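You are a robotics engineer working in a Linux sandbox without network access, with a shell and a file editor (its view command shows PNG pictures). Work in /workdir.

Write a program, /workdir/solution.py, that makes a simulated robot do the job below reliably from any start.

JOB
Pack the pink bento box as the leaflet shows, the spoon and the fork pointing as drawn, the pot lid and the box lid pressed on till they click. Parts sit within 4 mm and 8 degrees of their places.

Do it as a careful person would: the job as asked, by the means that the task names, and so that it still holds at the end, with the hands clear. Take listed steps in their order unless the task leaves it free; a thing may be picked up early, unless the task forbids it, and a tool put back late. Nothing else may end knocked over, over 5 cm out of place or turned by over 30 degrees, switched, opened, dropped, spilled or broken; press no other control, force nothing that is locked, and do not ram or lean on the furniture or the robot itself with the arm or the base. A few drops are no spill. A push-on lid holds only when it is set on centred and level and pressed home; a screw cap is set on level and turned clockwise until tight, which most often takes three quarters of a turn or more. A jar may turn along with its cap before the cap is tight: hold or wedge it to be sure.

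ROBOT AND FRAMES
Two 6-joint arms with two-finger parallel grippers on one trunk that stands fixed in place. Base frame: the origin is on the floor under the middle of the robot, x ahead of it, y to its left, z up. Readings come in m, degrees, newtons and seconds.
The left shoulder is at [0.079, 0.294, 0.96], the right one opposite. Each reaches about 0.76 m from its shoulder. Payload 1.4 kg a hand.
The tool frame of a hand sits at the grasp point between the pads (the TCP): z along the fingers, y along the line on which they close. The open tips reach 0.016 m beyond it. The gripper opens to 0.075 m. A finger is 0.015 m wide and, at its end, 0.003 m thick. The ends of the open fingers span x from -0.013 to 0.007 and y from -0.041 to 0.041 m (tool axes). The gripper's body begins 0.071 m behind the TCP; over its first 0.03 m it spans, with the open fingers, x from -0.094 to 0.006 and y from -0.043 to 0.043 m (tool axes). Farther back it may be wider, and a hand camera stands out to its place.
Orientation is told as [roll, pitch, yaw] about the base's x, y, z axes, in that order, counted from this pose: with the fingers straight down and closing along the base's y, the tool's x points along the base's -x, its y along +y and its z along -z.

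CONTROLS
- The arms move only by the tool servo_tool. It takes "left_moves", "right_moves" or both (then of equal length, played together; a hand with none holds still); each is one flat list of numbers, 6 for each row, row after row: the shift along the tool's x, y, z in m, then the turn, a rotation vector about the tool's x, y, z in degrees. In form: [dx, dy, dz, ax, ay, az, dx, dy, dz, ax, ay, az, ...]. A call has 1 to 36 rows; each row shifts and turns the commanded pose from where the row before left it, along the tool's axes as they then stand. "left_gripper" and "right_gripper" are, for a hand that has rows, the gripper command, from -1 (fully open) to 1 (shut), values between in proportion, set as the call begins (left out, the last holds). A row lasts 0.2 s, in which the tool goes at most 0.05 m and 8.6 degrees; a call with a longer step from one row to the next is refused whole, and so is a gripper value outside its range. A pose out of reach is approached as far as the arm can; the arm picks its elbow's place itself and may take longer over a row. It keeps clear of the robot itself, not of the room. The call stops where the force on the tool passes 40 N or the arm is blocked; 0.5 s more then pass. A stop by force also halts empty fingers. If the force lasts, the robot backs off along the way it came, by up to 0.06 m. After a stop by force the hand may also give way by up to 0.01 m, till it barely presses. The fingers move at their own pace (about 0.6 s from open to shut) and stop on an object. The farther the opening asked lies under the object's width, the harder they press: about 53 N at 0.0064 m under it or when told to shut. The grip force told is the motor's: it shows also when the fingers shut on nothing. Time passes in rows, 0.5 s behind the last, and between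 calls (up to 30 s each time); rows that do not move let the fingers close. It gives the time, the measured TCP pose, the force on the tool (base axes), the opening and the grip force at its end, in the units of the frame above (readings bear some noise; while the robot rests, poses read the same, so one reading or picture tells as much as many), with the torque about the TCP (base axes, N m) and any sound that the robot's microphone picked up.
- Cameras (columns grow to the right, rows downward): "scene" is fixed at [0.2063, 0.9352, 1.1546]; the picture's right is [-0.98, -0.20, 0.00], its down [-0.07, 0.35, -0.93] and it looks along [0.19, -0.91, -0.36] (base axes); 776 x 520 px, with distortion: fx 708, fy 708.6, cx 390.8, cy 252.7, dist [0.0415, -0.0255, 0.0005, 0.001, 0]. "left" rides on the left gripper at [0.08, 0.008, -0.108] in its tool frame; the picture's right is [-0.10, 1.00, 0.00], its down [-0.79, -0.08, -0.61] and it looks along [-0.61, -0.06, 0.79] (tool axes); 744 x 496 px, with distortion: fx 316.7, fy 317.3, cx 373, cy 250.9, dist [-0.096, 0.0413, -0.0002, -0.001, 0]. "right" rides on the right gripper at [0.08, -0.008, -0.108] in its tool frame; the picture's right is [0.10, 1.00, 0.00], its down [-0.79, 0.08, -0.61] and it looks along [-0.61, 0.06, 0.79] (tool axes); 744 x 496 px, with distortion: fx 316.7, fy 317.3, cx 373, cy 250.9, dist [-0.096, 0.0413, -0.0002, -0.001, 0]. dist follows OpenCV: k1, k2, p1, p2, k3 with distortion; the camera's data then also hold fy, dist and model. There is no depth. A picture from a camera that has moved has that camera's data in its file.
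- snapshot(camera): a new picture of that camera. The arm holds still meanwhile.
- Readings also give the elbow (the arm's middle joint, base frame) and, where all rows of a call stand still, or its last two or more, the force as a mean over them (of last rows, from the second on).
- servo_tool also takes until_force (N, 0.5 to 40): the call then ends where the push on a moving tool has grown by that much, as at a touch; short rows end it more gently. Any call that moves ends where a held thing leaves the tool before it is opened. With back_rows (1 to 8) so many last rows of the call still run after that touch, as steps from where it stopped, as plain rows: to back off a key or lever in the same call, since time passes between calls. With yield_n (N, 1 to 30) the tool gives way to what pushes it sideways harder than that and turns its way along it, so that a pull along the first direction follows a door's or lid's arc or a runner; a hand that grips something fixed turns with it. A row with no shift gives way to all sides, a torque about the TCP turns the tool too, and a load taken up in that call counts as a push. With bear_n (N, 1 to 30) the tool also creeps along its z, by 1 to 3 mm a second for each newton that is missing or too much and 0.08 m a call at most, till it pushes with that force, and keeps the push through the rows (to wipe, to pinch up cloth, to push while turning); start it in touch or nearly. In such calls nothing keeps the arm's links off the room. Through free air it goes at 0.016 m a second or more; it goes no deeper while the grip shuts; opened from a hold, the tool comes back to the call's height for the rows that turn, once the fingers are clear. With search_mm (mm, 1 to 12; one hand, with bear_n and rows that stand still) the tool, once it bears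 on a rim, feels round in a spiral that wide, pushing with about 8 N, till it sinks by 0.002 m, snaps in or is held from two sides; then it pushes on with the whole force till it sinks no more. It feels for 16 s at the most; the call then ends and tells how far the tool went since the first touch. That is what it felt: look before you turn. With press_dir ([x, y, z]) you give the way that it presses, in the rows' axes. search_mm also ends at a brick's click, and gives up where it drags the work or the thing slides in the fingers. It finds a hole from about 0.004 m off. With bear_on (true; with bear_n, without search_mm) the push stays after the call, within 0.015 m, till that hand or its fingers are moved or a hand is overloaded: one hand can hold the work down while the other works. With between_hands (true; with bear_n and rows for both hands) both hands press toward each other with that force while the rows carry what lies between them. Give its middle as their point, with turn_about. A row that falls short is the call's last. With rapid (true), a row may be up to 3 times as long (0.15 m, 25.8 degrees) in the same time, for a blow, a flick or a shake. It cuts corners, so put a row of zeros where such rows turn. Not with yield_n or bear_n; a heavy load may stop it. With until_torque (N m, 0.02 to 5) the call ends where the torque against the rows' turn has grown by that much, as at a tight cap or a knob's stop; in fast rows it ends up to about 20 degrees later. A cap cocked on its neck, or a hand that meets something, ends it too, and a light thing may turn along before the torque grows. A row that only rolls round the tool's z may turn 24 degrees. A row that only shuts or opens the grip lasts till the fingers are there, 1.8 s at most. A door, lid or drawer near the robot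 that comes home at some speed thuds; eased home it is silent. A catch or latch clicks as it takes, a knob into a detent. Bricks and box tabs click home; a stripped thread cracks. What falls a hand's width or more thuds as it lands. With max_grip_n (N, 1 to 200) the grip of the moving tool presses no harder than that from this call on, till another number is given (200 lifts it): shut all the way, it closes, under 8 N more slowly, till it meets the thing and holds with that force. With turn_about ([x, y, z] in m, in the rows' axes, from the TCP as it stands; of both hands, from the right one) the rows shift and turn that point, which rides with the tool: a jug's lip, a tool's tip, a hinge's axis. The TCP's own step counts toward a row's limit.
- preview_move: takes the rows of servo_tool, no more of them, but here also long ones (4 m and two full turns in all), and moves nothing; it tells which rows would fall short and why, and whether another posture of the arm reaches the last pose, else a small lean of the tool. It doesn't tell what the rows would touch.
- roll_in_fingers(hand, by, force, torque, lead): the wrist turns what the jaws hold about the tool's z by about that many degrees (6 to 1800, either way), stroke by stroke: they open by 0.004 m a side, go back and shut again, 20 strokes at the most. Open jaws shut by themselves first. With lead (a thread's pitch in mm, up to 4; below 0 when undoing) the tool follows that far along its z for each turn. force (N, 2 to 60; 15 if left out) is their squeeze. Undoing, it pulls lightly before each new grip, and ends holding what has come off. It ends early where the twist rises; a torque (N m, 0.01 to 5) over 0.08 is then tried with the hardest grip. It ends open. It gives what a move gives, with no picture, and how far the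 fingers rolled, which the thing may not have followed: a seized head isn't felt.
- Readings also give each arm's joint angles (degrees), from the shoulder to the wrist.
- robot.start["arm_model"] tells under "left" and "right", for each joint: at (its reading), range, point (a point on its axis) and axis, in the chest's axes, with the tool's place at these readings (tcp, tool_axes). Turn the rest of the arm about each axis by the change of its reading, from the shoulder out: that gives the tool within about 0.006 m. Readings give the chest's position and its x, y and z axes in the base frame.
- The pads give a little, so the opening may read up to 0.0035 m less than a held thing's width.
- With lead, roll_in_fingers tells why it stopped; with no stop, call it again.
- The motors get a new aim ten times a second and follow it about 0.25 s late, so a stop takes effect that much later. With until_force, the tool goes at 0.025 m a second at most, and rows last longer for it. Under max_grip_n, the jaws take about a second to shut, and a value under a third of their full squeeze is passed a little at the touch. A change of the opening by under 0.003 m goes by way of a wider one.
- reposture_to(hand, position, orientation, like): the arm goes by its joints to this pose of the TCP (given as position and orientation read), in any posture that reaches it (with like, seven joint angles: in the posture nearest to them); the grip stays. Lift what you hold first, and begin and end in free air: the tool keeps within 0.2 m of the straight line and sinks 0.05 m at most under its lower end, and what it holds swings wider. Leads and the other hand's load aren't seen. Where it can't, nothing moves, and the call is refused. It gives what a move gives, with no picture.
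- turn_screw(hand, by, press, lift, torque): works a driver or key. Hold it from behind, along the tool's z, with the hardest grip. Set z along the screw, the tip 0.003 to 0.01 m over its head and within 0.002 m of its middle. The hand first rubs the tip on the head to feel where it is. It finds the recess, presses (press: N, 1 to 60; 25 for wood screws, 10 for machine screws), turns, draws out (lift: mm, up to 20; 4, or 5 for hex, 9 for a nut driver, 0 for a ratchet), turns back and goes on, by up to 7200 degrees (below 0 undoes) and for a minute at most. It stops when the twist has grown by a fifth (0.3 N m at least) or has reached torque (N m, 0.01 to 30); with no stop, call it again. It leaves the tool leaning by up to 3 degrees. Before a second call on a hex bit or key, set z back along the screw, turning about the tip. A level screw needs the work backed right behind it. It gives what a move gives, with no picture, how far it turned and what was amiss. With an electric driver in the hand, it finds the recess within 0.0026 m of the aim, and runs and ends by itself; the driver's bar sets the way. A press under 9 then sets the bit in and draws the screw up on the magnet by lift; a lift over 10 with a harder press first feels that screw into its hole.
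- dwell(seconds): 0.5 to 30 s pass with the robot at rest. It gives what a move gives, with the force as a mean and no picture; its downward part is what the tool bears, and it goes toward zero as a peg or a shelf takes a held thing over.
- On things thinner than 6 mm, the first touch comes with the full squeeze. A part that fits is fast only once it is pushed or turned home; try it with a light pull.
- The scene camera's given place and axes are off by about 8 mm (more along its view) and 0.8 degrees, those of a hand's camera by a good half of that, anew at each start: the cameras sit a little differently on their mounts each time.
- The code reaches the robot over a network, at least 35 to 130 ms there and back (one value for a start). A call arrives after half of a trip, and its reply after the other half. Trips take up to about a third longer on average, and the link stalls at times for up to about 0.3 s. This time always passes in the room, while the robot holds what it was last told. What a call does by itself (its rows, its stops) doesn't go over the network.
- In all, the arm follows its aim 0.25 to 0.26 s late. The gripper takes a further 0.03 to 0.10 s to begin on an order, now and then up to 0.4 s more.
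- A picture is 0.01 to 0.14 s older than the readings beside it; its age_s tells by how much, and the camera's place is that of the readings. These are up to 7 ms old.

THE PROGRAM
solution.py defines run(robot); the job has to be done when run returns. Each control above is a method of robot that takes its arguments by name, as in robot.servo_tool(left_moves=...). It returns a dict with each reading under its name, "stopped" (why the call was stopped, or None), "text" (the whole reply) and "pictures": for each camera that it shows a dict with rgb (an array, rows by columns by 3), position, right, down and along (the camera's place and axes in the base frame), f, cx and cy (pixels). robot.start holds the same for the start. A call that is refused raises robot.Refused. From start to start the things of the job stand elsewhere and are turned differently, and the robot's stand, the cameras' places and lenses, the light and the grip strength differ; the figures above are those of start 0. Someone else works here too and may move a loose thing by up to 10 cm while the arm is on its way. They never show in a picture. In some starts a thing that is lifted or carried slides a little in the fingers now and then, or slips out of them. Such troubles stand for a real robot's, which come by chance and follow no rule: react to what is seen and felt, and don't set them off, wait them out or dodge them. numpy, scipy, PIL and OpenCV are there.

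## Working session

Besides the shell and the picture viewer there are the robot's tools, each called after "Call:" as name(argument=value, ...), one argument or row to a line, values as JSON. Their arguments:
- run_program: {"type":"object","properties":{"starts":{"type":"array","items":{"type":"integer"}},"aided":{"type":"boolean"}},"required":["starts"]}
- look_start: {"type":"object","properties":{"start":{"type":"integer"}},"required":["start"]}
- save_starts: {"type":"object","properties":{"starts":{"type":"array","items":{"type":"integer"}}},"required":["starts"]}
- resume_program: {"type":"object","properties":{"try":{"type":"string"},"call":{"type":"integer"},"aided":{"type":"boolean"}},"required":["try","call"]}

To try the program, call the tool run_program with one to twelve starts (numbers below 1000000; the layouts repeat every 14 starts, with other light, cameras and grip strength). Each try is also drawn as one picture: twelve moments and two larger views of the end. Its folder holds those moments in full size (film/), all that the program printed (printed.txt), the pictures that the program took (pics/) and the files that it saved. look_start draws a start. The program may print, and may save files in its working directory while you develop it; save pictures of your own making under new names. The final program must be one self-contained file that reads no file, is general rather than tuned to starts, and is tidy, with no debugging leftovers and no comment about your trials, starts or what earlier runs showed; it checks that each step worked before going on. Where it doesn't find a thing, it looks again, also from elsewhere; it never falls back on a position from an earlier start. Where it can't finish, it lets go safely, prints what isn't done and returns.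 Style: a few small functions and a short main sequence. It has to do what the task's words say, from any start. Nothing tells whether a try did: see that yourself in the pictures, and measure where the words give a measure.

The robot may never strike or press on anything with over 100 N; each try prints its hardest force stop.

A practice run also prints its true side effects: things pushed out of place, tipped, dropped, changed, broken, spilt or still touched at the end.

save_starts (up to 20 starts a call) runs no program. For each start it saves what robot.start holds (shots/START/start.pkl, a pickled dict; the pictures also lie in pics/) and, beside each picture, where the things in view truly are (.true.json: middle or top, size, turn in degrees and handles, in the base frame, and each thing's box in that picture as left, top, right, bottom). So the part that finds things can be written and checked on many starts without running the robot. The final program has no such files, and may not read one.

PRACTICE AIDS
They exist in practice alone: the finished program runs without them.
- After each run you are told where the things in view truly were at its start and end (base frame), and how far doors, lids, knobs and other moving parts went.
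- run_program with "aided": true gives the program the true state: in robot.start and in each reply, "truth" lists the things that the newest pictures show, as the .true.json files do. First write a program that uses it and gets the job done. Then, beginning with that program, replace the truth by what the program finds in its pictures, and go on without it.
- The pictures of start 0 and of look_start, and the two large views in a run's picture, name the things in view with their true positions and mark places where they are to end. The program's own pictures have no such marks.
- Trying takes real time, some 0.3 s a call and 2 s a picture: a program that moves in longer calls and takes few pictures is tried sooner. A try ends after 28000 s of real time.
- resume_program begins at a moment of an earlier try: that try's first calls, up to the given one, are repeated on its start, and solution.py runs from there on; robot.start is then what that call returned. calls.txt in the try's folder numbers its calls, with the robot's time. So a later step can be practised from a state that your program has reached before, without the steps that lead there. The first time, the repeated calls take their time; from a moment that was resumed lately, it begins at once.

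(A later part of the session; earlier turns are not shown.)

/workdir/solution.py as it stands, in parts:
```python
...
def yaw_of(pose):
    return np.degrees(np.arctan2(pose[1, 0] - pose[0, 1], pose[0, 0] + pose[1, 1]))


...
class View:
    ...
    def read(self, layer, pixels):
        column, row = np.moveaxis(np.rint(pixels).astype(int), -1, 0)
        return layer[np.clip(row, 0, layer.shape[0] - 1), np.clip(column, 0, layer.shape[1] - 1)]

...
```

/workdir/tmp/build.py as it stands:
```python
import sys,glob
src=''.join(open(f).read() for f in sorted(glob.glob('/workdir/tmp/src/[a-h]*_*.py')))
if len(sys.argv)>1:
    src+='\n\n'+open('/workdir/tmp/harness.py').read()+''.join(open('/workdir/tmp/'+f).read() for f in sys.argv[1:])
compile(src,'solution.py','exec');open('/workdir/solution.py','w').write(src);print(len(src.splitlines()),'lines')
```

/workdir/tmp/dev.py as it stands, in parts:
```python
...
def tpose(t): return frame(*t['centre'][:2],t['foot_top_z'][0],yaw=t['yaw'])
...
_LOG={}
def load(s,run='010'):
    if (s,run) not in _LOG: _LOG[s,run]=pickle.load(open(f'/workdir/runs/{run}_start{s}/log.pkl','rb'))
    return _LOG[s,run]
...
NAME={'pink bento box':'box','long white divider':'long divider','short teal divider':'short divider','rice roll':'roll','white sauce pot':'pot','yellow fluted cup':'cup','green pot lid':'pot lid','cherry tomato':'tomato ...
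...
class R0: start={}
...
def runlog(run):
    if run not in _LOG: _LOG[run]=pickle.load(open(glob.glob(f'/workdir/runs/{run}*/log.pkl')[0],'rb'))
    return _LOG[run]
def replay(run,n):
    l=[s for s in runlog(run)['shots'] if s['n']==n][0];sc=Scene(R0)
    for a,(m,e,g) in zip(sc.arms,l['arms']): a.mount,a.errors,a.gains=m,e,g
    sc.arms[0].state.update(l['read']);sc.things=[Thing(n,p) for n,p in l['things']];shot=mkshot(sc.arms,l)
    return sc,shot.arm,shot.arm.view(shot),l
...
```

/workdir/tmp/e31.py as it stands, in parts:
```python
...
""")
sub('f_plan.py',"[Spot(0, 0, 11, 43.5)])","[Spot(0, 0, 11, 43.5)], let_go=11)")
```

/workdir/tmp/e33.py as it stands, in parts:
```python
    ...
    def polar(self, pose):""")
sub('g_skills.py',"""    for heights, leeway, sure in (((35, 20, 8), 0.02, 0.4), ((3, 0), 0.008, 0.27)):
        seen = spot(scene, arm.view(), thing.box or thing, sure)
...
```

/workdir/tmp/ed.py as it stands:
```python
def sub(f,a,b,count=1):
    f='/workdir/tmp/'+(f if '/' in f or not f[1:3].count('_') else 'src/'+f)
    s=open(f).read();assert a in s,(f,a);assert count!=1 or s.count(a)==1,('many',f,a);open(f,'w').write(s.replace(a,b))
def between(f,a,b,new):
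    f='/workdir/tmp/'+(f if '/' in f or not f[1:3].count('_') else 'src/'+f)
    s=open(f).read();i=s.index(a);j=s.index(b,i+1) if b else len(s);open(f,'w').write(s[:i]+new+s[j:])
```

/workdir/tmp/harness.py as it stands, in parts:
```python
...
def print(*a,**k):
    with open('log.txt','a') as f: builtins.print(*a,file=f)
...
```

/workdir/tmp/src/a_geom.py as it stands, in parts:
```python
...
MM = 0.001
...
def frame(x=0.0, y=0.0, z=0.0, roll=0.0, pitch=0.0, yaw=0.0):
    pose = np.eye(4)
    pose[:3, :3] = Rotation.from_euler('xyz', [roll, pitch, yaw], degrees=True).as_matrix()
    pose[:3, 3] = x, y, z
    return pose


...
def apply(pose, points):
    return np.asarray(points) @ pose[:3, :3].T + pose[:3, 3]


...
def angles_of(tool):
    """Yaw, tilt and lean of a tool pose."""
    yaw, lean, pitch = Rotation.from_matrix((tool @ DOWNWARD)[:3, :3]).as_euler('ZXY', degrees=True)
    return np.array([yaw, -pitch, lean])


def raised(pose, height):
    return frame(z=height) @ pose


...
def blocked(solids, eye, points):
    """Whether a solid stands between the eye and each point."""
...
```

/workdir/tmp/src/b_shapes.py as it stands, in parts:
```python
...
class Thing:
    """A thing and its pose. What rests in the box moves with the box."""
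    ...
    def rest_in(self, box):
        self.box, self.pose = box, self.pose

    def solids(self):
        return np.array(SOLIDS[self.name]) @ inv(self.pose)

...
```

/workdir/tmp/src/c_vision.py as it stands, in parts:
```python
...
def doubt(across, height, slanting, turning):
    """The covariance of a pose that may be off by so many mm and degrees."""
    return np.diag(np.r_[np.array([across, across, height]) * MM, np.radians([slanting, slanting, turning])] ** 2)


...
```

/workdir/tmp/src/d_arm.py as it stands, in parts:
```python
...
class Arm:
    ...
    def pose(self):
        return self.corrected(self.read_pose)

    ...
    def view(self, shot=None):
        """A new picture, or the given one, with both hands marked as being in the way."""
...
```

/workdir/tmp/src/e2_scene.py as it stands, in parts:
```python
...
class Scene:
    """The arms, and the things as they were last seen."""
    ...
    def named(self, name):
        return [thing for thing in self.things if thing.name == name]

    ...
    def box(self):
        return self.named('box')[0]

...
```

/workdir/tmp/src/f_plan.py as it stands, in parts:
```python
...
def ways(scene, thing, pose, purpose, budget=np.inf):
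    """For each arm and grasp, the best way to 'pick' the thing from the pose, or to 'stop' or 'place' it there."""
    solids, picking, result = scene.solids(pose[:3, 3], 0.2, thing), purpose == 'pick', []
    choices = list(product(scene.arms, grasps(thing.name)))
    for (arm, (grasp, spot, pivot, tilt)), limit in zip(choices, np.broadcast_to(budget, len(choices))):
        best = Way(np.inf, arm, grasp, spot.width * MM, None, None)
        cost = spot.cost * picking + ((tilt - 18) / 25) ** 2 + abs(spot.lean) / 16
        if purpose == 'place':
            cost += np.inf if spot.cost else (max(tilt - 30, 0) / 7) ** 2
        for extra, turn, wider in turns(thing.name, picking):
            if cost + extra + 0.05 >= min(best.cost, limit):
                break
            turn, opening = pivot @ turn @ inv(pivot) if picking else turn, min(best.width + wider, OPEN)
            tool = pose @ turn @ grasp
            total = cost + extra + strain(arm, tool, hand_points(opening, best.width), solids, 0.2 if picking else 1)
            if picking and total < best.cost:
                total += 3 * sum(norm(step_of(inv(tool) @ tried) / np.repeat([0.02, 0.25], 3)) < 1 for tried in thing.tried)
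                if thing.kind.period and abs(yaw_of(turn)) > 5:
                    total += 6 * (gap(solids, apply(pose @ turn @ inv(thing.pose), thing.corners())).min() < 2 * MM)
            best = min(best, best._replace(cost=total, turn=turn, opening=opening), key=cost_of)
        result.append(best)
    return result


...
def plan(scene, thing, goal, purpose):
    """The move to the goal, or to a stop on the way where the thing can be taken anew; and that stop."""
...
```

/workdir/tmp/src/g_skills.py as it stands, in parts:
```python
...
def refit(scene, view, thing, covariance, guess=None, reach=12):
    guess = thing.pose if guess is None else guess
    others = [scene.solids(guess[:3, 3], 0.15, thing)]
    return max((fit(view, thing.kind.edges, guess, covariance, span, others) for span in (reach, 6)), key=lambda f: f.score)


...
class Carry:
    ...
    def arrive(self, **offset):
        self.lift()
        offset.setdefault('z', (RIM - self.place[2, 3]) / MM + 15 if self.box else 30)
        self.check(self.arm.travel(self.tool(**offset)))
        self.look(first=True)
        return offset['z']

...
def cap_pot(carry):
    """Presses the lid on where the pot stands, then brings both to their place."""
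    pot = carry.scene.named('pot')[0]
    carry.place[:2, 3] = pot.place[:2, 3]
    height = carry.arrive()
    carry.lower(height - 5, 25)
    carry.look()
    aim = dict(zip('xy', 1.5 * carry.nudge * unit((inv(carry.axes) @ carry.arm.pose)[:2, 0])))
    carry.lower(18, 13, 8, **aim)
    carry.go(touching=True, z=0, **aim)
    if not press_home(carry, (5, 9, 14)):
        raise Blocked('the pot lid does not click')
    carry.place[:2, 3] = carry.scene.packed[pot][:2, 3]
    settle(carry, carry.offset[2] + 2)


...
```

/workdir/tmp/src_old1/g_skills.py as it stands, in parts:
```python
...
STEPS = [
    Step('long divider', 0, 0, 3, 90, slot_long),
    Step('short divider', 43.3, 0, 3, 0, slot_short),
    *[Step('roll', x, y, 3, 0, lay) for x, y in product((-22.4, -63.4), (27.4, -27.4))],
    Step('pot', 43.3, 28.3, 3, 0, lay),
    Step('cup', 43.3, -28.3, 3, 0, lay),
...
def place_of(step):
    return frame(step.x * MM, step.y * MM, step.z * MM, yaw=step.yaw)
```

```bash
cd /workdir/runs; for d in 02[2-9]* 03*; do n=$(grep -c "pot lid does not click" $d/printed.txt); [ "$n" != 0 ] && echo $d $n; done; ls -d 02[2-9]* 03* | wc -l; echo; cat 02[6-9]*/printed.txt 03*/printed.txt | grep -E "^(Trying|Stopped)" | sort | uniq -c | sort -rn; cat ../tmp/harness.py
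```

```text
033_start78 6
58

      6 Trying again: the pot lid does not click.
      5 Trying again: the cup is not where it was.
      2 Trying again: the fork does not slip in.
      2 Trying again: the box is not where it was.
      1 Trying again: the spoon does not slip in.
      1 Trying again: the short divider is not where it was.
      1 Trying again: the roll is not where it was.
      1 Trying again: the pot lid is not where it was.
      1 Trying again: the pot lid does not get to its place.
      1 Trying again: the long divider does not slip in.
      1 Trying again: the lid slipped out.
import pickle, time, os, glob, traceback, builtins
def print(*a,**k):
    with open('log.txt','a') as f: builtins.print(*a,file=f)
np.set_printoptions(suppress=True,linewidth=200,precision=1,legacy='1.25')
NAME={'pink bento box':'box','long white divider':'long divider','short teal divider':'short divider','rice roll':'roll','white sauce pot':'pot','yellow fluted cup':'cup','green pot lid':'pot lid','cherry tomato':'tomato','cream cutlery deck':'deck','orange baby fork':'fork','blue baby spoon':'spoon','teal bento lid':'lid','blue tray':'blue tray','yellow tray':'yellow tray','bento box leaflet':'leaflet'}
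def tpose(t): return frame(*t['centre'][:2],t['foot_top_z'][0],yaw=t['yaw'])
def e6(M): return step_of(M)*np.r_[[1e3]*3,[57.3]*3]
def p6(M): return np.r_[M[:3,3]*1e3,angles_of(M)]
def f1(v): return '['+' '.join(f'{x:.1f}' for x in v)+']'
def note(r): return ' '.join([r['stopped'] or '']+[l for l in r['text'].split('\n') if not l.startswith(('time','left','right','chest','stops so far')) and l.strip()]).strip()
class Spy:
    def __init__(s,robot): s.r=robot;s.start=robot.start;s.n=s.last=0;s.calls=[];s.shots=[];s.truth=None;s.scene=None;s.Refused=robot.Refused
    def __getattr__(s,name):
        def call(**k):
            r=getattr(s.r,name)(**k);s.n+=1
            if name!='snapshot':
                s.last=s.n
                if note(r): print(f'   [{s.n}] !!',note(r)[:300])
            s.calls.append((s.n,name,k,{a:b for a,b in r.items() if a!='pictures'}))
            if name=='snapshot':
                s.truth=r.get('truth');p=dict(r['pictures'][k['camera']]);p['rgb']=cv2.imencode('.png',np.asarray(p['rgb'],'u1'))[1]
                s.shots.append(dict(n=s.n,cam=k['camera'],pic=p,truth=s.truth,**dump(s.scene)));s.shots[-1]['read']={a:b for a,b in s.shots[-1]['read'].items()}
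            return r
        return call
def dump(sc): return dict(read={k:v for k,v in sc.arms[0].state.items() if k not in('pictures','truth')},arms=[(a.mount,a.errors,a.gains) for a in sc.arms],trail=[a.trail.copy() for a in sc.arms],things=[(t.name,t.pose.copy()) for t in sc.things])
def restore(sc,d):
    for a,(m,e,g) in zip(sc.arms,d['arms']): a.mount,a.errors,a.gains=m,e,g
    sc.things=[Thing(n,p) for n,p in d['things']]
    for a,t in zip(sc.arms,d.get('trail',[])): a.trail=t
def finish(spy): pickle.dump(dict(calls=spy.calls,shots=spy.shots,end=dump(spy.scene)),open('log.pkl','wb'))
def compare(sc,T):
    out=[]
    for th in sc.things:
        c=[t for t in T if NAME.get(t['name'])==th.name]
        if not c: out.append(f'{th.name} ?');continue
        t=min(c,key=lambda t:norm(th.pose[:2,3]-t['centre'][:2]));e=e6(inv(tpose(t))@th.pose)
        if norm(e[:2])>6 or abs(wrap(e[5],360 if th.name=='box' else th.kind.period or 1))>5: out.append(f"{th.name} {norm(e[:2]):.0f}"+(f"/{wrap(e[5],360 if th.name=='box' else th.kind.period):.0f}" if th.kind.period else ''))
    print('STOCK',len(sc.things),', '.join(out))
def tr(name,near=None):
    c=[t for t in SPY.truth or [] if NAME.get(t['name'])==name]
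    if not c: return None
    return min(c,key=lambda t:norm(np.array(t['centre'][:2])-(near[:2,3] if near is not None else 0)))
def rel(name,near,place):
    t,b=tr(name,near),tr('box')
    if not t or not b: return '?'
    M=inv(tpose(b))@tpose(t);return f"{f1((M-place)[:3,3]*1e3)} yaw {wrap(yaw_of(M)-yaw_of(place),KINDS[name].period or 1e-9):.1f} tilt {t['tilt']}"
def terr(th):
    t=tr(th.name,th.pose)
    if not t: return '?'
    return f"{f1(e6(inv(like(tpose(t),th.pose,th.kind.period))@th.pose))} tilt {t['tilt']}"
def cp(tag,**extra):
    d=dump(SPY.scene);d['extra']=extra;d['n']=SPY.last;pickle.dump(d,open(f'cp_{SPY.last}.pkl','wb'));print(f'== {tag} call {SPY.last} t={d["read"]["time"]:.0f} cpu={time.process_time():.0f}')
def begin(robot):
    global SPY
    cv2.setNumThreads(1)
    SPY=Spy(robot);sc=SPY.scene=Scene(SPY)
    if robot.start['time']>0:
        for f in sorted(glob.glob('/workdir/runs/*/cp_*.pkl'),reverse=True)[:3000]:
            d=pickle.load(open(f,'rb'))
            if abs(d['read']['time']-robot.start['time'])<3 and all(norm(np.array(d['read'][k])-robot.start[k])<.002 for k in('left_position','right_position')):
                restore(sc,d);SPY.n=SPY.last=d['n'];print('resumed',f,d['read']['time'],robot.start['time']);return sc,d['extra']
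        raise SystemExit('no checkpoint')
    return sc,None
_refit,_fit,_plan,_pick=refit,fit,plan,pick
LASTFITS=[]
def fit(view,edges,guess,*a):
    f=_fit(view,edges,guess,*a);LASTFITS.append((guess,f));return f
def refit(scene,view,thing,covariance,guess=None,reach=12):
    f=_refit(scene,view,thing,covariance,guess,reach);g=thing.pose if guess is None else guess
    if not QUIET or thing.name=='box': print(f"   [{SPY.n}] fit {thing.name} {f.score:.2f}/{f.seen:.2f} moved {f1(e6(inv(g)@f.pose))} true {terr(Thing(thing.name,f.pose))}")
    SPY.shots[-1].setdefault('fits',[]).append((thing.name,g,tuple(f),dump(scene)['things'])+((thing,) if QUIET else ()));return f
def plan(scene,thing,goal,purpose):
    m,stop=_plan(scene,thing,goal,purpose);g=goal if stop is None else stop
    if m.cost<np.inf:
        a=m.pick.arm;A,B=thing.pose@m.pick.turn@m.pick.grasp,g@m.place.turn@m.place.grasp
        print(f"  plan {thing.name} {a.name} {m.pick.cost:.1f} {p6(A).round()} b{a.posture(A).bend:.0f} -> {m.place.cost:.1f} {p6(B).round()} b{a.posture(B).bend:.0f}",'STOP' if stop is not None else '')
    return m,stop
def pick(scene,thing,way):
    h=_pick(scene,thing,way);print(f"   [{SPY.n}] gripped w {way.arm.opening*1e3:.1f} slid {f1(e6(h@way.grasp))}");return h
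def sc_(c,tag): a=c.arm;print(f"   [{SPY.n}] {tag} off {f1(c.offset)} F {f1(a.reading('contact_force'))} w {a.opening*1e3:.1f}")
_go,_look,_release=Carry.go,Carry.look,Carry.release
def go(c,touching=False,push=0,**o): r=_go(c,touching,push,**o);sc_(c,'go'+'T'*touching+(f' P{push}' if push else '')+' '+' '.join(f'{k[0] if k!="yaw" else k}{v:.1f}' for k,v in o.items()));return r
def look(c,*a,**k):
    h=c.held;LASTFITS.clear()
    try: return _look(c,*a,**k)
    finally:
        (g,f),(_,s),(_,s2)=LASTFITS[:1]*3 if 'divider' in c.thing.name else LASTFITS[:3]
        SPY.shots[-1].setdefault('fits',[]).insert(0,(c.thing.name,c.thing.pose,(c.thing.pose,f.score,f.seen,None),dump(c.scene)['things']));SPY.shots[-1]['carry']=dict(name=c.thing.name,guess=g,held0=h,held=c.held,gripped=c.gripped,place=c.place.copy(),box=c.box and c.box.pose,offset=c.offset)
        sc_(c,f'look {f.score:.2f},{s.score:.2f},{s2.score:.2f}/{f.seen:.2f} {f1(e6(c.held@inv(h)))}{" SLID" if c.held is c.gripped and c.held is not h else ""} true '+(rel(c.thing.name,c.thing.pose,c.place) if c.box else terr(c.thing)))
def release(c):
    if c.box and c.thing.name in WATCH: c.arm.shoot();sc_(c,'before release true '+rel(c.thing.name,c.goal,c.place))
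    _release(c)
WATCH=['roll','pot','cup','tomato']
Carry.go,Carry.look,Carry.release=go,look,release
_inspect,_shift=inspect,shift
def inspect(sc,arm,packed):
    global QUIET
    QUIET=True;m=_inspect(sc,arm,packed);QUIET=False;F={id(x[4]):x for x in SPY.shots[-1].get('fits',[])};SPY.shots[-1]['packed']=[(sc.things.index(t),p) for t,p in packed.items()]
    out=[]
    for t,p in packed.items():
        if id(t) in F and (t is list(packed)[-1] or t.name in LOOSE and F[id(t)][2][2]>.4):
            out.append(f"{t.name} {F[id(t)][2][1]:.2f}/{F[id(t)][2][2]:.2f} {f1(m[t]*1e3) if t in m else '-'}={rel(t.name,sc.box.pose@p,p).split(' yaw')[0]}")
    SPY.shots[-1]['fits']=[x[:4] for x in SPY.shots[-1].get('fits',[])]
    print(f'   [{SPY.n}] INSPECT {arm.name[0]}','; '.join(out));return m
def shift(sc,th,miss): print('  SHIFT',th.name,f1(miss*1e3));_shift(sc,th,miss)
QUIET=False
def run(robot):
    sc,ex=begin(robot)
    try:
        if ex is None:
            survey(sc);compare(sc,[t for s in SPY.shots for t in s['truth'] or []]);ex=dict(i=-1,packed=[]);cp('surveyed',**ex)
        if ex['i']<0: station_box(sc)
        packed=sc.packed={sc.things[k]:place_of(STEPS[j]) for j,k in enumerate(ex['packed'])}
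        for t in packed: t.rest_in(sc.box)
        for i in range(max(ex['i'],0),LAST+1):
            cp(f'step {i} {STEPS[i].name if i<14 else ""}',i=i,packed=[sc.things.index(t) for t in packed])
            if i==LAST: break
            pack(sc,STEPS[i]);th=list(packed)[-1];print('  END',th.name,rel(th.name,th.pose,place_of(STEPS[i])))
            if i==9: print('  ALL',' '.join(rel(t.name,sc.box.pose@p,p).split(' yaw')[0] for t,p in packed.items()))
    except Exception: print('FAIL',traceback.format_exc()[-700:])
    finally:
        for a in sc.arms: a.park()
        finish(SPY)
```

```bash
cd /workdir/tmp; export OMP_NUM_THREADS=1 OPENBLAS_NUM_THREADS=1; cat > q41.py <<'E'
from dev import *
for d in sorted(glob.glob('/workdir/runs/03[01]*')+glob.glob('/workdir/runs/02[89]*')):
    run=d.split('/')[-1]
    try: L=runlog(run)
    except Exception: continue
    for l in L['shots']:
        c=l.get('carry')
        if not c or c['name']!='pot lid' or c['box'] is None or c['offset'][2]<18: continue
        sc,a,v,l=replay(run,l['n']);sc.box.pose=c['box'];sc.named('pot lid')[0].pose=a.pose@c['held'];pot=sc.named('pot')[0]
        old=inv(dict(l['things'])['box']);
        for t in sc.things:
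            if t.name in('pot','cup','roll','long divider','short divider'): t.pose=c['box']@old@t.pose
        T={NAME[t['name']]:t for t in l['truth'] or []}
        if 'pot' not in T or 'box' not in T: tp=None
        else: tp=(inv(tpose(T['box']))@tpose(T['pot']))[:2,3]*1e3
        p0=(inv(sc.box.pose)@pot.pose)[:2,3]*1e3;out=[]
        for dx,dy in((0,0),(5,0),(0,-5)):
            f=refit(sc,v,pot,doubt(4,.2,.2,2),sc.box.pose@frame(dx*MM,dy*MM)@inv(sc.box.pose)@pot.pose);p=(inv(sc.box.pose)@f.pose)[:2,3]*1e3
            out.append(f'{f.score:.2f}/{f.seen:.2f} {np.round(p-(tp if tp is not None else p0),1)}')
        print(run,l['n'],a.name[0],f"z{c['offset'][2]:.0f}",'before',np.round(p0-tp,1) if tp is not None else '?',' | '.join(out))
    _LOG.clear()
E
python q41.py
```

```text
029_start49 392 l z50 before [-0.6 -0.4] 0.90/0.64 [-0.7  0.4] | 0.90/0.64 [-0.7  0.4] | 0.90/0.64 [-0.7  0.4]
029_start49 395 l z25 before [-0.6 -0.4] 0.62/0.34 [-0.5  0.2] | 0.63/0.34 [-0.5  0.2] | 0.63/0.34 [-0.5  0.2]Traceback (most recent call last):
  File "/workdir/tmp/q41.py", line 21, in <module>
    _LOG.clear()
    ^^^^
NameError: name '_LOG' is not defined
```

```bash
cd /workdir/tmp; export OMP_NUM_THREADS=1 OPENBLAS_NUM_THREADS=1; sed -i 's/    _LOG.clear()/    dev._LOG.clear()/; s/^from dev import \*/from dev import *\nimport dev/' q41.py; python q41.py | cut -c1-150
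```

```text
029_start49 392 l z50 before [-0.6 -0.4] 0.90/0.64 [-0.7  0.4] | 0.90/0.64 [-0.7  0.4] | 0.90/0.64 [-0.7  0.4]
029_start49 395 l z25 before [-0.6 -0.4] 0.62/0.34 [-0.5  0.2] | 0.63/0.34 [-0.5  0.2] | 0.63/0.34 [-0.5  0.2]
029_start50 488 l z56 before [-1.  -0.6] 0.86/0.88 [-0.5 -0.1] | 0.86/0.88 [-0.5 -0.1] | 0.86/0.88 [-0.5 -0.1]
029_start50 491 l z24 before [-1.  -0.6] 0.68/0.42 [-0.5 -0.6] | 0.67/0.42 [-0.5 -0.6] | 0.67/0.42 [-0.5 -0.6]
029_start51 528 l z57 before [0.2 0.4] 0.88/0.79 [-0.1  0.7] | 0.88/0.79 [-0.1  0.7] | 0.88/0.79 [-0.1  0.7]
029_start51 531 l z25 before [0.2 0.4] 0.54/0.39 [0.1 0.7] | 0.54/0.39 [0.1 0.8] | 0.54/0.39 [0.1 0.7]
029_start52 404 l z58 before [0.1 0.6] 0.87/0.86 [-0.1  0.6] | 0.87/0.87 [-0.1  0.6] | 0.87/0.86 [-0.1  0.6]
029_start52 407 l z26 before [0.1 0.6] 0.62/0.51 [0.  0.2] | 0.62/0.51 [0.  0.2] | 0.62/0.51 [0.  0.1]
029_start53 420 l z57 before [-0.7 -0.4] 0.87/0.88 [-1.  -0.6] | 0.87/0.88 [-1.  -0.6] | 0.87/0.88 [-1.  -0.6]
029_start53 423 l z24 before [-0.7 -0.4] 0.60/0.48 [-0.8 -1. ] | 0.61/0.48 [-0.8 -1. ] | 0.60/0.47 [-0.8 -1. ]
029_start54 346 l z54 before [-0.9  0.7] 0.88/0.81 [-0.7  0.6] | 0.88/0.82 [-0.7  0.6] | 0.88/0.81 [-0.7  0.6]
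029_start54 349 l z23 before [-0.9  0.7] 0.62/0.29 [-0.3  0.5] | 0.62/0.29 [-0.3  0.5] | 0.62/0.29 [-0.3  0.4]
029_start55 402 l z59 before [-0.3 -0.2] 0.81/0.87 [-0.4 -0. ] | 0.82/0.87 [-0.4 -0. ] | 0.82/0.87 [-0.5 -0. ]
029_start55 405 l z24 before [-0.3 -0.2] 0.59/0.55 [-0.9 -0.5] | 0.59/0.54 [-0.8 -0.5] | 0.59/0.55 [-0.9 -0.5]
029_start59 389 l z55 before [ 0.6 -0.3] 0.81/0.75 [0.3 0.2] | 0.82/0.75 [0.3 0.2] | 0.82/0.75 [0.3 0.2]
029_start59 392 l z27 before [ 0.6 -0.3] 0.57/0.47 [0.6 0.4] | 0.57/0.47 [0.6 0.4] | 0.57/0.47 [0.6 0.3]
029_start61 463 l z58 before [-0.5  1. ] 0.87/0.85 [-0.3  0.9] | 0.87/0.85 [-0.3  0.8] | 0.87/0.85 [-0.3  0.8]
029_start61 466 l z25 before [-0.5  1. ] 0.57/0.38 [-0.   0.5] | 0.61/0.39 [0.1 0.5] | 0.58/0.37 [0.  0.5]
030_start57 429 l z56 before [-0.2 -0.4] 0.91/0.87 [-0.3  0.1] | 0.91/0.87 [-0.3  0. ] | 0.91/0.87 [-0.3  0. ]
030_start57 432 l z26 before [-0.2 -0.4] 0.69/0.49 [-0.1 -0.7] | 0.69/0.49 [-0.1 -0.7] | 0.70/0.48 [-0.1 -0.7]
030_start67 388 l z56 before [ 0.5 -0.9] 0.87/0.89 [ 0.3 -1. ] | 0.87/0.89 [ 0.3 -1. ] | 0.87/0.89 [ 0.3 -1. ]
030_start67 391 l z24 before [ 0.5 -0.9] 0.59/0.48 [ 0.3 -1.3] | 0.59/0.48 [ 0.3 -1.3] | 0.59/0.48 [ 0.3 -1.3]
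031_start56 413 l z47 before [-0.1  0. ] 0.89/0.59 [-0.   0.3] | 0.89/0.59 [0.  0.3] | 0.89/0.59 [-0.   0.2]
031_start56 416 l z25 before [-0.1  0. ] 0.76/0.43 [0.6 0.3] | 0.76/0.43 [0.6 0.3] | 0.76/0.44 [0.5 0.3]
031_start58 350 l z57 before [0.6 0.7] 0.93/0.54 [0.4 1.6] | 0.93/0.54 [0.4 1.6] | 0.94/0.54 [0.4 1.6]
031_start58 353 l z26 before [0.6 0.7] 0.86/0.38 [0.7 1.7] | 0.85/0.38 [0.7 1.7] | 0.84/0.38 [0.7 1.6]
031_start60 411 l z55 before [-0.2 -0.4] 0.91/0.83 [-0.6  0.1] | 0.92/0.83 [-0.5  0.1] | 0.92/0.83 [-0.5  0. ]
031_start60 414 l z26 before [-0.2 -0.4] 0.62/0.55 [-0.4  0.1] | 0.62/0.55 [-0.3  0. ] | 0.64/0.52 [-0.3 -0.1]
031_start62 360 l z54 before [0.5 0.6] 0.86/0.80 [0.5 0.8] | 0.86/0.80 [0.5 0.8] | 0.87/0.80 [0.5 0.7]
031_start62 363 l z27 before [0.5 0.6] 0.62/0.42 [0.7 0.7] | 0.61/0.42 [0.7 0.7] | 0.62/0.42 [0.7 0.6]
031_start63 375 l z58 before [-0.6 -0.2] 0.93/0.56 [-0.7  0.3] | 0.94/0.56 [-0.7  0.3] | 0.93/0.56 [-0.7  0.3]
031_start63 378 l z28 before [-0.6 -0.2] 0.81/0.45 [-0.6  0.3] | 0.81/0.45 [-0.5  0.3] | 0.81/0.45 [-0.5  0.3]
031_start64 581 l z56 before [0.  0.6] 0.84/0.79 [-0.1  0.8] | 0.84/0.79 [-0.1  0.8] | 0.85/0.79 [-0.1  0.7]
031_start64 584 l z26 before [0.  0.6] 0.58/0.40 [0.3 0.6] | 0.57/0.40 [0.3 0.6] | 0.58/0.40 [0.3 0.5]
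031_start65 443 l z57 before [-0.5 -0.2] 0.86/0.81 [-0.4 -0.1] | 0.85/0.81 [-0.4 -0.1] | 0.85/0.81 [-0.4 -0.1]
031_start65 446 l z28 before [-0.5 -0.2] 0.56/0.48 [-0.4 -0.1] | 0.56/0.48 [-0.4 -0.1] | 0.56/0.49 [-0.4 -0.1]
031_start66 370 l z58 before [0.8 0.2] 0.87/0.88 [0.6 0.4] | 0.87/0.88 [0.6 0.4] | 0.88/0.88 [0.5 0.3]
031_start66 373 l z25 before [0.8 0.2] 0.58/0.51 [ 0.7 -0.2] | 0.58/0.51 [ 0.7 -0.2] | 0.58/0.51 [ 0.7 -0.3]
```

```bash
cd /workdir/tmp; export OMP_NUM_THREADS=1 OPENBLAS_NUM_THREADS=1; python - <<'E'
from ed import *
sub('g_skills.py','''    pot = carry.scene.named('pot')[0]
    carry.place[:2, 3] = pot.place[:2, 3]
    height = carry.arrive()
''','''    pot, height = carry.scene.named('pot')[0], carry.arrive()
    found = refit(carry.scene, carry.arm.view(), pot, doubt(4, 0.2, 0.2, 2))
    if found.score > 0.6 and found.seen > 0.4:
        pot.pose = found.pose
    carry.place[:2, 3] = pot.place[:2, 3]
''')
E
cat > q42.py <<'E'
from dev import *
for d in sorted(glob.glob('/workdir/runs/03[01]*')+glob.glob('/workdir/runs/029*')):
    if hash(int(d[-2:]))%2!=int(sys.argv[1]): continue
    out=[]
    for f in sorted(glob.glob(d+'/cp_*.pkl'),key=lambda f:int(f.split('_')[-1][:-4])):
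        c=pickle.load(open(f,'rb'));i=c['extra']['i']
        if not 0<=i<14: continue
        sc=Scene(R0)
        for a,(m,e,g) in zip(sc.arms,c['arms']): a.mount,a.errors,a.gains=m,e,g
        sc.things=[Thing(n,p) for n,p in c['things']];sc.packed={sc.things[k]:place_of(STEPS[j]) for j,k in enumerate(c['extra']['packed'])}
        for t in sc.packed: t.rest_in(sc.box)
        st=STEPS[i];th=min((t for t in sc.named(st.name) if t not in sc.packed),key=lambda t:norm((t.pose-sc.box.pose)[:3,3]))
        m,stop=plan(sc,th,sc.box.pose@raised(place_of(st),st.drop*MM),'place')
        w=m.pick;tool=th.pose@w.turn@w.grasp;sol=sc.solids(th.pose[:3,3],.2,th);tip=apply(tool,np.array([[0,0,.012]]))
        b=[int(blocked(sol,(raised(tool,h)@w.arm.mount)[:3,3],tip)[0]) for h in(0,.008,.06)]
        if any(b): out.append(f'{st.name} {w.arm.name[0]} cost {w.cost:.1f} tilt {angles_of(tool)[1]:.0f} {b}')
    print(d[-7:],out,flush=True)
E
(python q42.py 0 > o0.txt & python q42.py 1 > o1.txt; wait); cat o0.txt o1.txt
```

```text
start50 []
start52 []
start54 []
start56 []
start58 []
start60 []
start62 []
start64 []
start66 []
start49 []
start51 []
start53 []
start55 []
start59 []
start61 []
start57 []
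start67 ['roll r cost 1.2 tilt 25 [1, 1, 0]']
start63 []
start65 []
```

```bash
cd /workdir/tmp; export OMP_NUM_THREADS=1 OPENBLAS_NUM_THREADS=1; python - <<'E'
from ed import *
sub('f_plan.py','''                if thing.kind.period and abs(yaw_of(turn)) > 5:
''','''                if not thing.box:  # the camera has to see it from there
                    total += 6 * blocked(solids, (tool @ arm.mount)[:3, 3], (pose @ pivot)[None, :3, 3])[0]
                if thing.kind.period and abs(yaw_of(turn)) > 5:
''')
E
sed -i "s/if hash(int(d\[-2:\]))%2!=int(sys.argv\[1\]): continue/if d[-2:] not in sys.argv[1:]: continue/" q42.py; time python q42.py 67 57; python build.py; diff final_v1.py ../solution.py
```

```text
start57 []
start67 []
1512 lines
934a935,936
>                 if not thing.box:  # the camera has to see it from there
>                     total += 6 * blocked(solids, (tool @ arm.mount)[:3, 3], (pose @ pivot)[None, :3, 3])[0]
1283c1285,1288
<     pot = carry.scene.named('pot')[0]
---
>     pot, height = carry.scene.named('pot')[0], carry.arrive()
>     found = refit(carry.scene, carry.arm.view(), pot, doubt(4, 0.2, 0.2, 2))
>     if found.score > 0.6 and found.seen > 0.4:
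>         pot.pose = found.pose
1285d1289
<     height = carry.arrive()
real	1m23.428s
user	1m22.793s
sys	0m0.134s
```

```bash
cd /workdir; diff tmp/final_v1.py solution.py; python -c "import ast;ast.parse(open('solution.py').read());print('parses')"; ls runs | tail -4; cp solution.py tmp/final_v2.py
```

```text
934a935,936
>                 if not thing.box:  # the camera has to see it from there
>                     total += 6 * blocked(solids, (tool @ arm.mount)[:3, 3], (pose @ pivot)[None, :3, 3])[0]
1283c1285,1288
<     pot = carry.scene.named('pot')[0]
---
>     pot, height = carry.scene.named('pot')[0], carry.arrive()
>     found = refit(carry.scene, carry.arm.view(), pot, doubt(4, 0.2, 0.2, 2))
>     if found.score > 0.6 and found.seen > 0.4:
>         pot.pose = found.pose
1285d1289
<     height = carry.arrive()
parses
033_start80
033_start81
033_start82
033_start83
```

Call:
run_program(
  starts=[78,75],
)

```text
start 78: the program ran to its end; ended at 862 s after 595 calls; force stops 0; side effects: none; picture: runs/034_start78/film.png
truly, at the start (base frame, m): pink bento box middle [0.372, -0.049, 0.774], turned 90.0 degrees; long white divider middle [0.634, 0.257, 0.763], turned -147.0 degrees; short teal divider middle [0.536, 0.167, 0.767], turned -90.0 degrees; rice roll middle [0.469, 0.144, 0.763], turned 160.0 degrees; rice roll middle [0.52, 0.08, 0.759], turned 78.0 degrees; rice roll middle [0.272, 0.066, 0.759], turned -39.0 degrees; rice roll middle [0.669, 0.352, 0.759], turned -8.0 degrees; yellow fluted cup middle [0.481, 0.448, 0.756], turned -83.0 degrees; cherry tomato middle [0.374, 0.08, 0.757], turned -175.0 degrees; white sauce pot middle [0.402, 0.427, 0.755], turned 144.0 degrees; cream cutlery deck middle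 [0.348, -0.267, 0.757], turned -90.0 degrees; blue baby spoon middle [0.348, -0.393, 0.755], turned -180.0 degrees; orange baby fork middle [0.246, -0.396, 0.751], turned -81.0 degrees; green pot lid middle [0.231, 0.219, 0.753], turned -125.0 degrees; teal bento lid middle [0.494, -0.267, 0.762], turned -90.0 degrees; blue tray middle [0.421, 0.235, 0.752], turned -90.0 degrees
truly, at the end (base frame, m): pink bento box middle [0.396, -0.012, 0.774], turned -180.0 degrees; long white divider middle [0.396, -0.012, 0.767], turned 90.0 degrees; short teal divider middle [0.352, -0.012, 0.767], turned 0.0 degrees; rice roll middle [0.457, -0.041, 0.763], turned 150.0 degrees; rice roll middle [0.417, 0.015, 0.763], turned 120.0 degrees; rice roll middle [0.418, -0.038, 0.763], turned 31.0 degrees; rice roll middle [0.46, 0.013, 0.763], turned 12.0 degrees; yellow fluted cup middle [0.352, 0.016, 0.76], turned -111.0 degrees; cherry tomato middle [0.352, 0.017, 0.764], turned -146.0 degrees; white sauce pot middle [0.35, -0.04, 0.759], turned 43.0 degrees; cream cutlery deck middle [0.396, -0.012, 0.793], turned 180.0 degrees; blue baby spoon middle [0.395, -0.042, 0.795], turned -180.0 degrees; orange baby fork middle [0.396, 0.018, 0.795], turned 180.0 degrees; green pot lid middle [0.35, -0.04, 0.772], turned 164.0 degrees; teal bento lid middle [0.396, -0.012, 0.809], turned 180.0 degrees; yellow tray middle [0.421, -0.295, 0.751], turned -90.0 degrees
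Trying again: the long divider does not slip in.
Trying again: the roll slipped out.
Trying again: the fork does not slip in.
The box is packed and closed.

start 75: the program ran to its end; ended at 1043 s after 661 calls; force stops 0; side effects: none; picture: runs/034_start75/film.png
truly, at the start (base frame, m): pink bento box middle [0.577, -0.098, 0.774], turned 85.0 degrees; long white divider middle [0.473, 0.227, 0.767], turned 98.0 degrees; short teal divider middle [0.636, 0.117, 0.767], turned -90.0 degrees; rice roll middle [0.417, -0.123, 0.759], turned -88.0 degrees; rice roll middle [0.55, 0.379, 0.759], turned -174.0 degrees; rice roll middle [0.538, 0.192, 0.763], turned 104.0 degrees; rice roll middle [0.401, 0.279, 0.763], turned -15.0 degrees; yellow fluted cup middle [0.697, 0.175, 0.756], turned -135.0 degrees; cherry tomato middle [0.72, 0.257, 0.757], turned -133.0 degrees; white sauce pot middle [0.344, 0.075, 0.755], turned 170.0 degrees; cream cutlery deck middle [0.448, -0.317, 0.757], turned -90.0 degrees; blue baby spoon middle [0.448, -0.443, 0.755], turned -180.0 degrees; orange baby fork middle [0.594, -0.443, 0.755], turned -180.0 degrees; green pot lid middle [0.501, 0.071, 0.758], turned -69.0 degrees; teal bento lid middle [0.594, -0.317, 0.762], turned -90.0 degrees; yellow tray middle [0.521, -0.345, 0.751], turned -90.0 degrees
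truly, at the end (base frame, m): pink bento box middle [0.44, -0.056, 0.774], turned -178.0 degrees; long white divider middle [0.441, -0.057, 0.767], turned 92.0 degrees; short teal divider middle [0.397, -0.058, 0.767], turned 1.0 degrees; rice roll middle [0.461, -0.027, 0.763], turned -50.0 degrees; rice roll middle [0.503, -0.026, 0.763], turned -152.0 degrees; rice roll middle [0.464, -0.082, 0.763], turned 100.0 degrees; rice roll middle [0.502, -0.082, 0.763], turned 67.0 degrees; yellow fluted cup middle [0.395, -0.027, 0.76], turned -156.0 degrees; cherry tomato middle [0.397, -0.028, 0.764], turned 158.0 degrees; white sauce pot middle [0.399, -0.085, 0.759], turned 47.0 degrees; cream cutlery deck middle [0.441, -0.056, 0.793], turned 2.0 degrees; blue baby spoon middle [0.44, -0.087, 0.795], turned -178.0 degrees; orange baby fork middle [0.437, -0.026, 0.795], turned -178.0 degrees; green pot lid middle [0.399, -0.085, 0.772], turned -43.0 degrees; teal bento lid middle [0.44, -0.056, 0.809], turned 2.0 degrees; yellow tray middle [0.521, -0.345, 0.751], turned -90.0 degrees
Trying again: the short divider was not gripped.
Trying again: the roll is not where it was.
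Trying again: the roll is not where it was.
The box is packed and closed.
```

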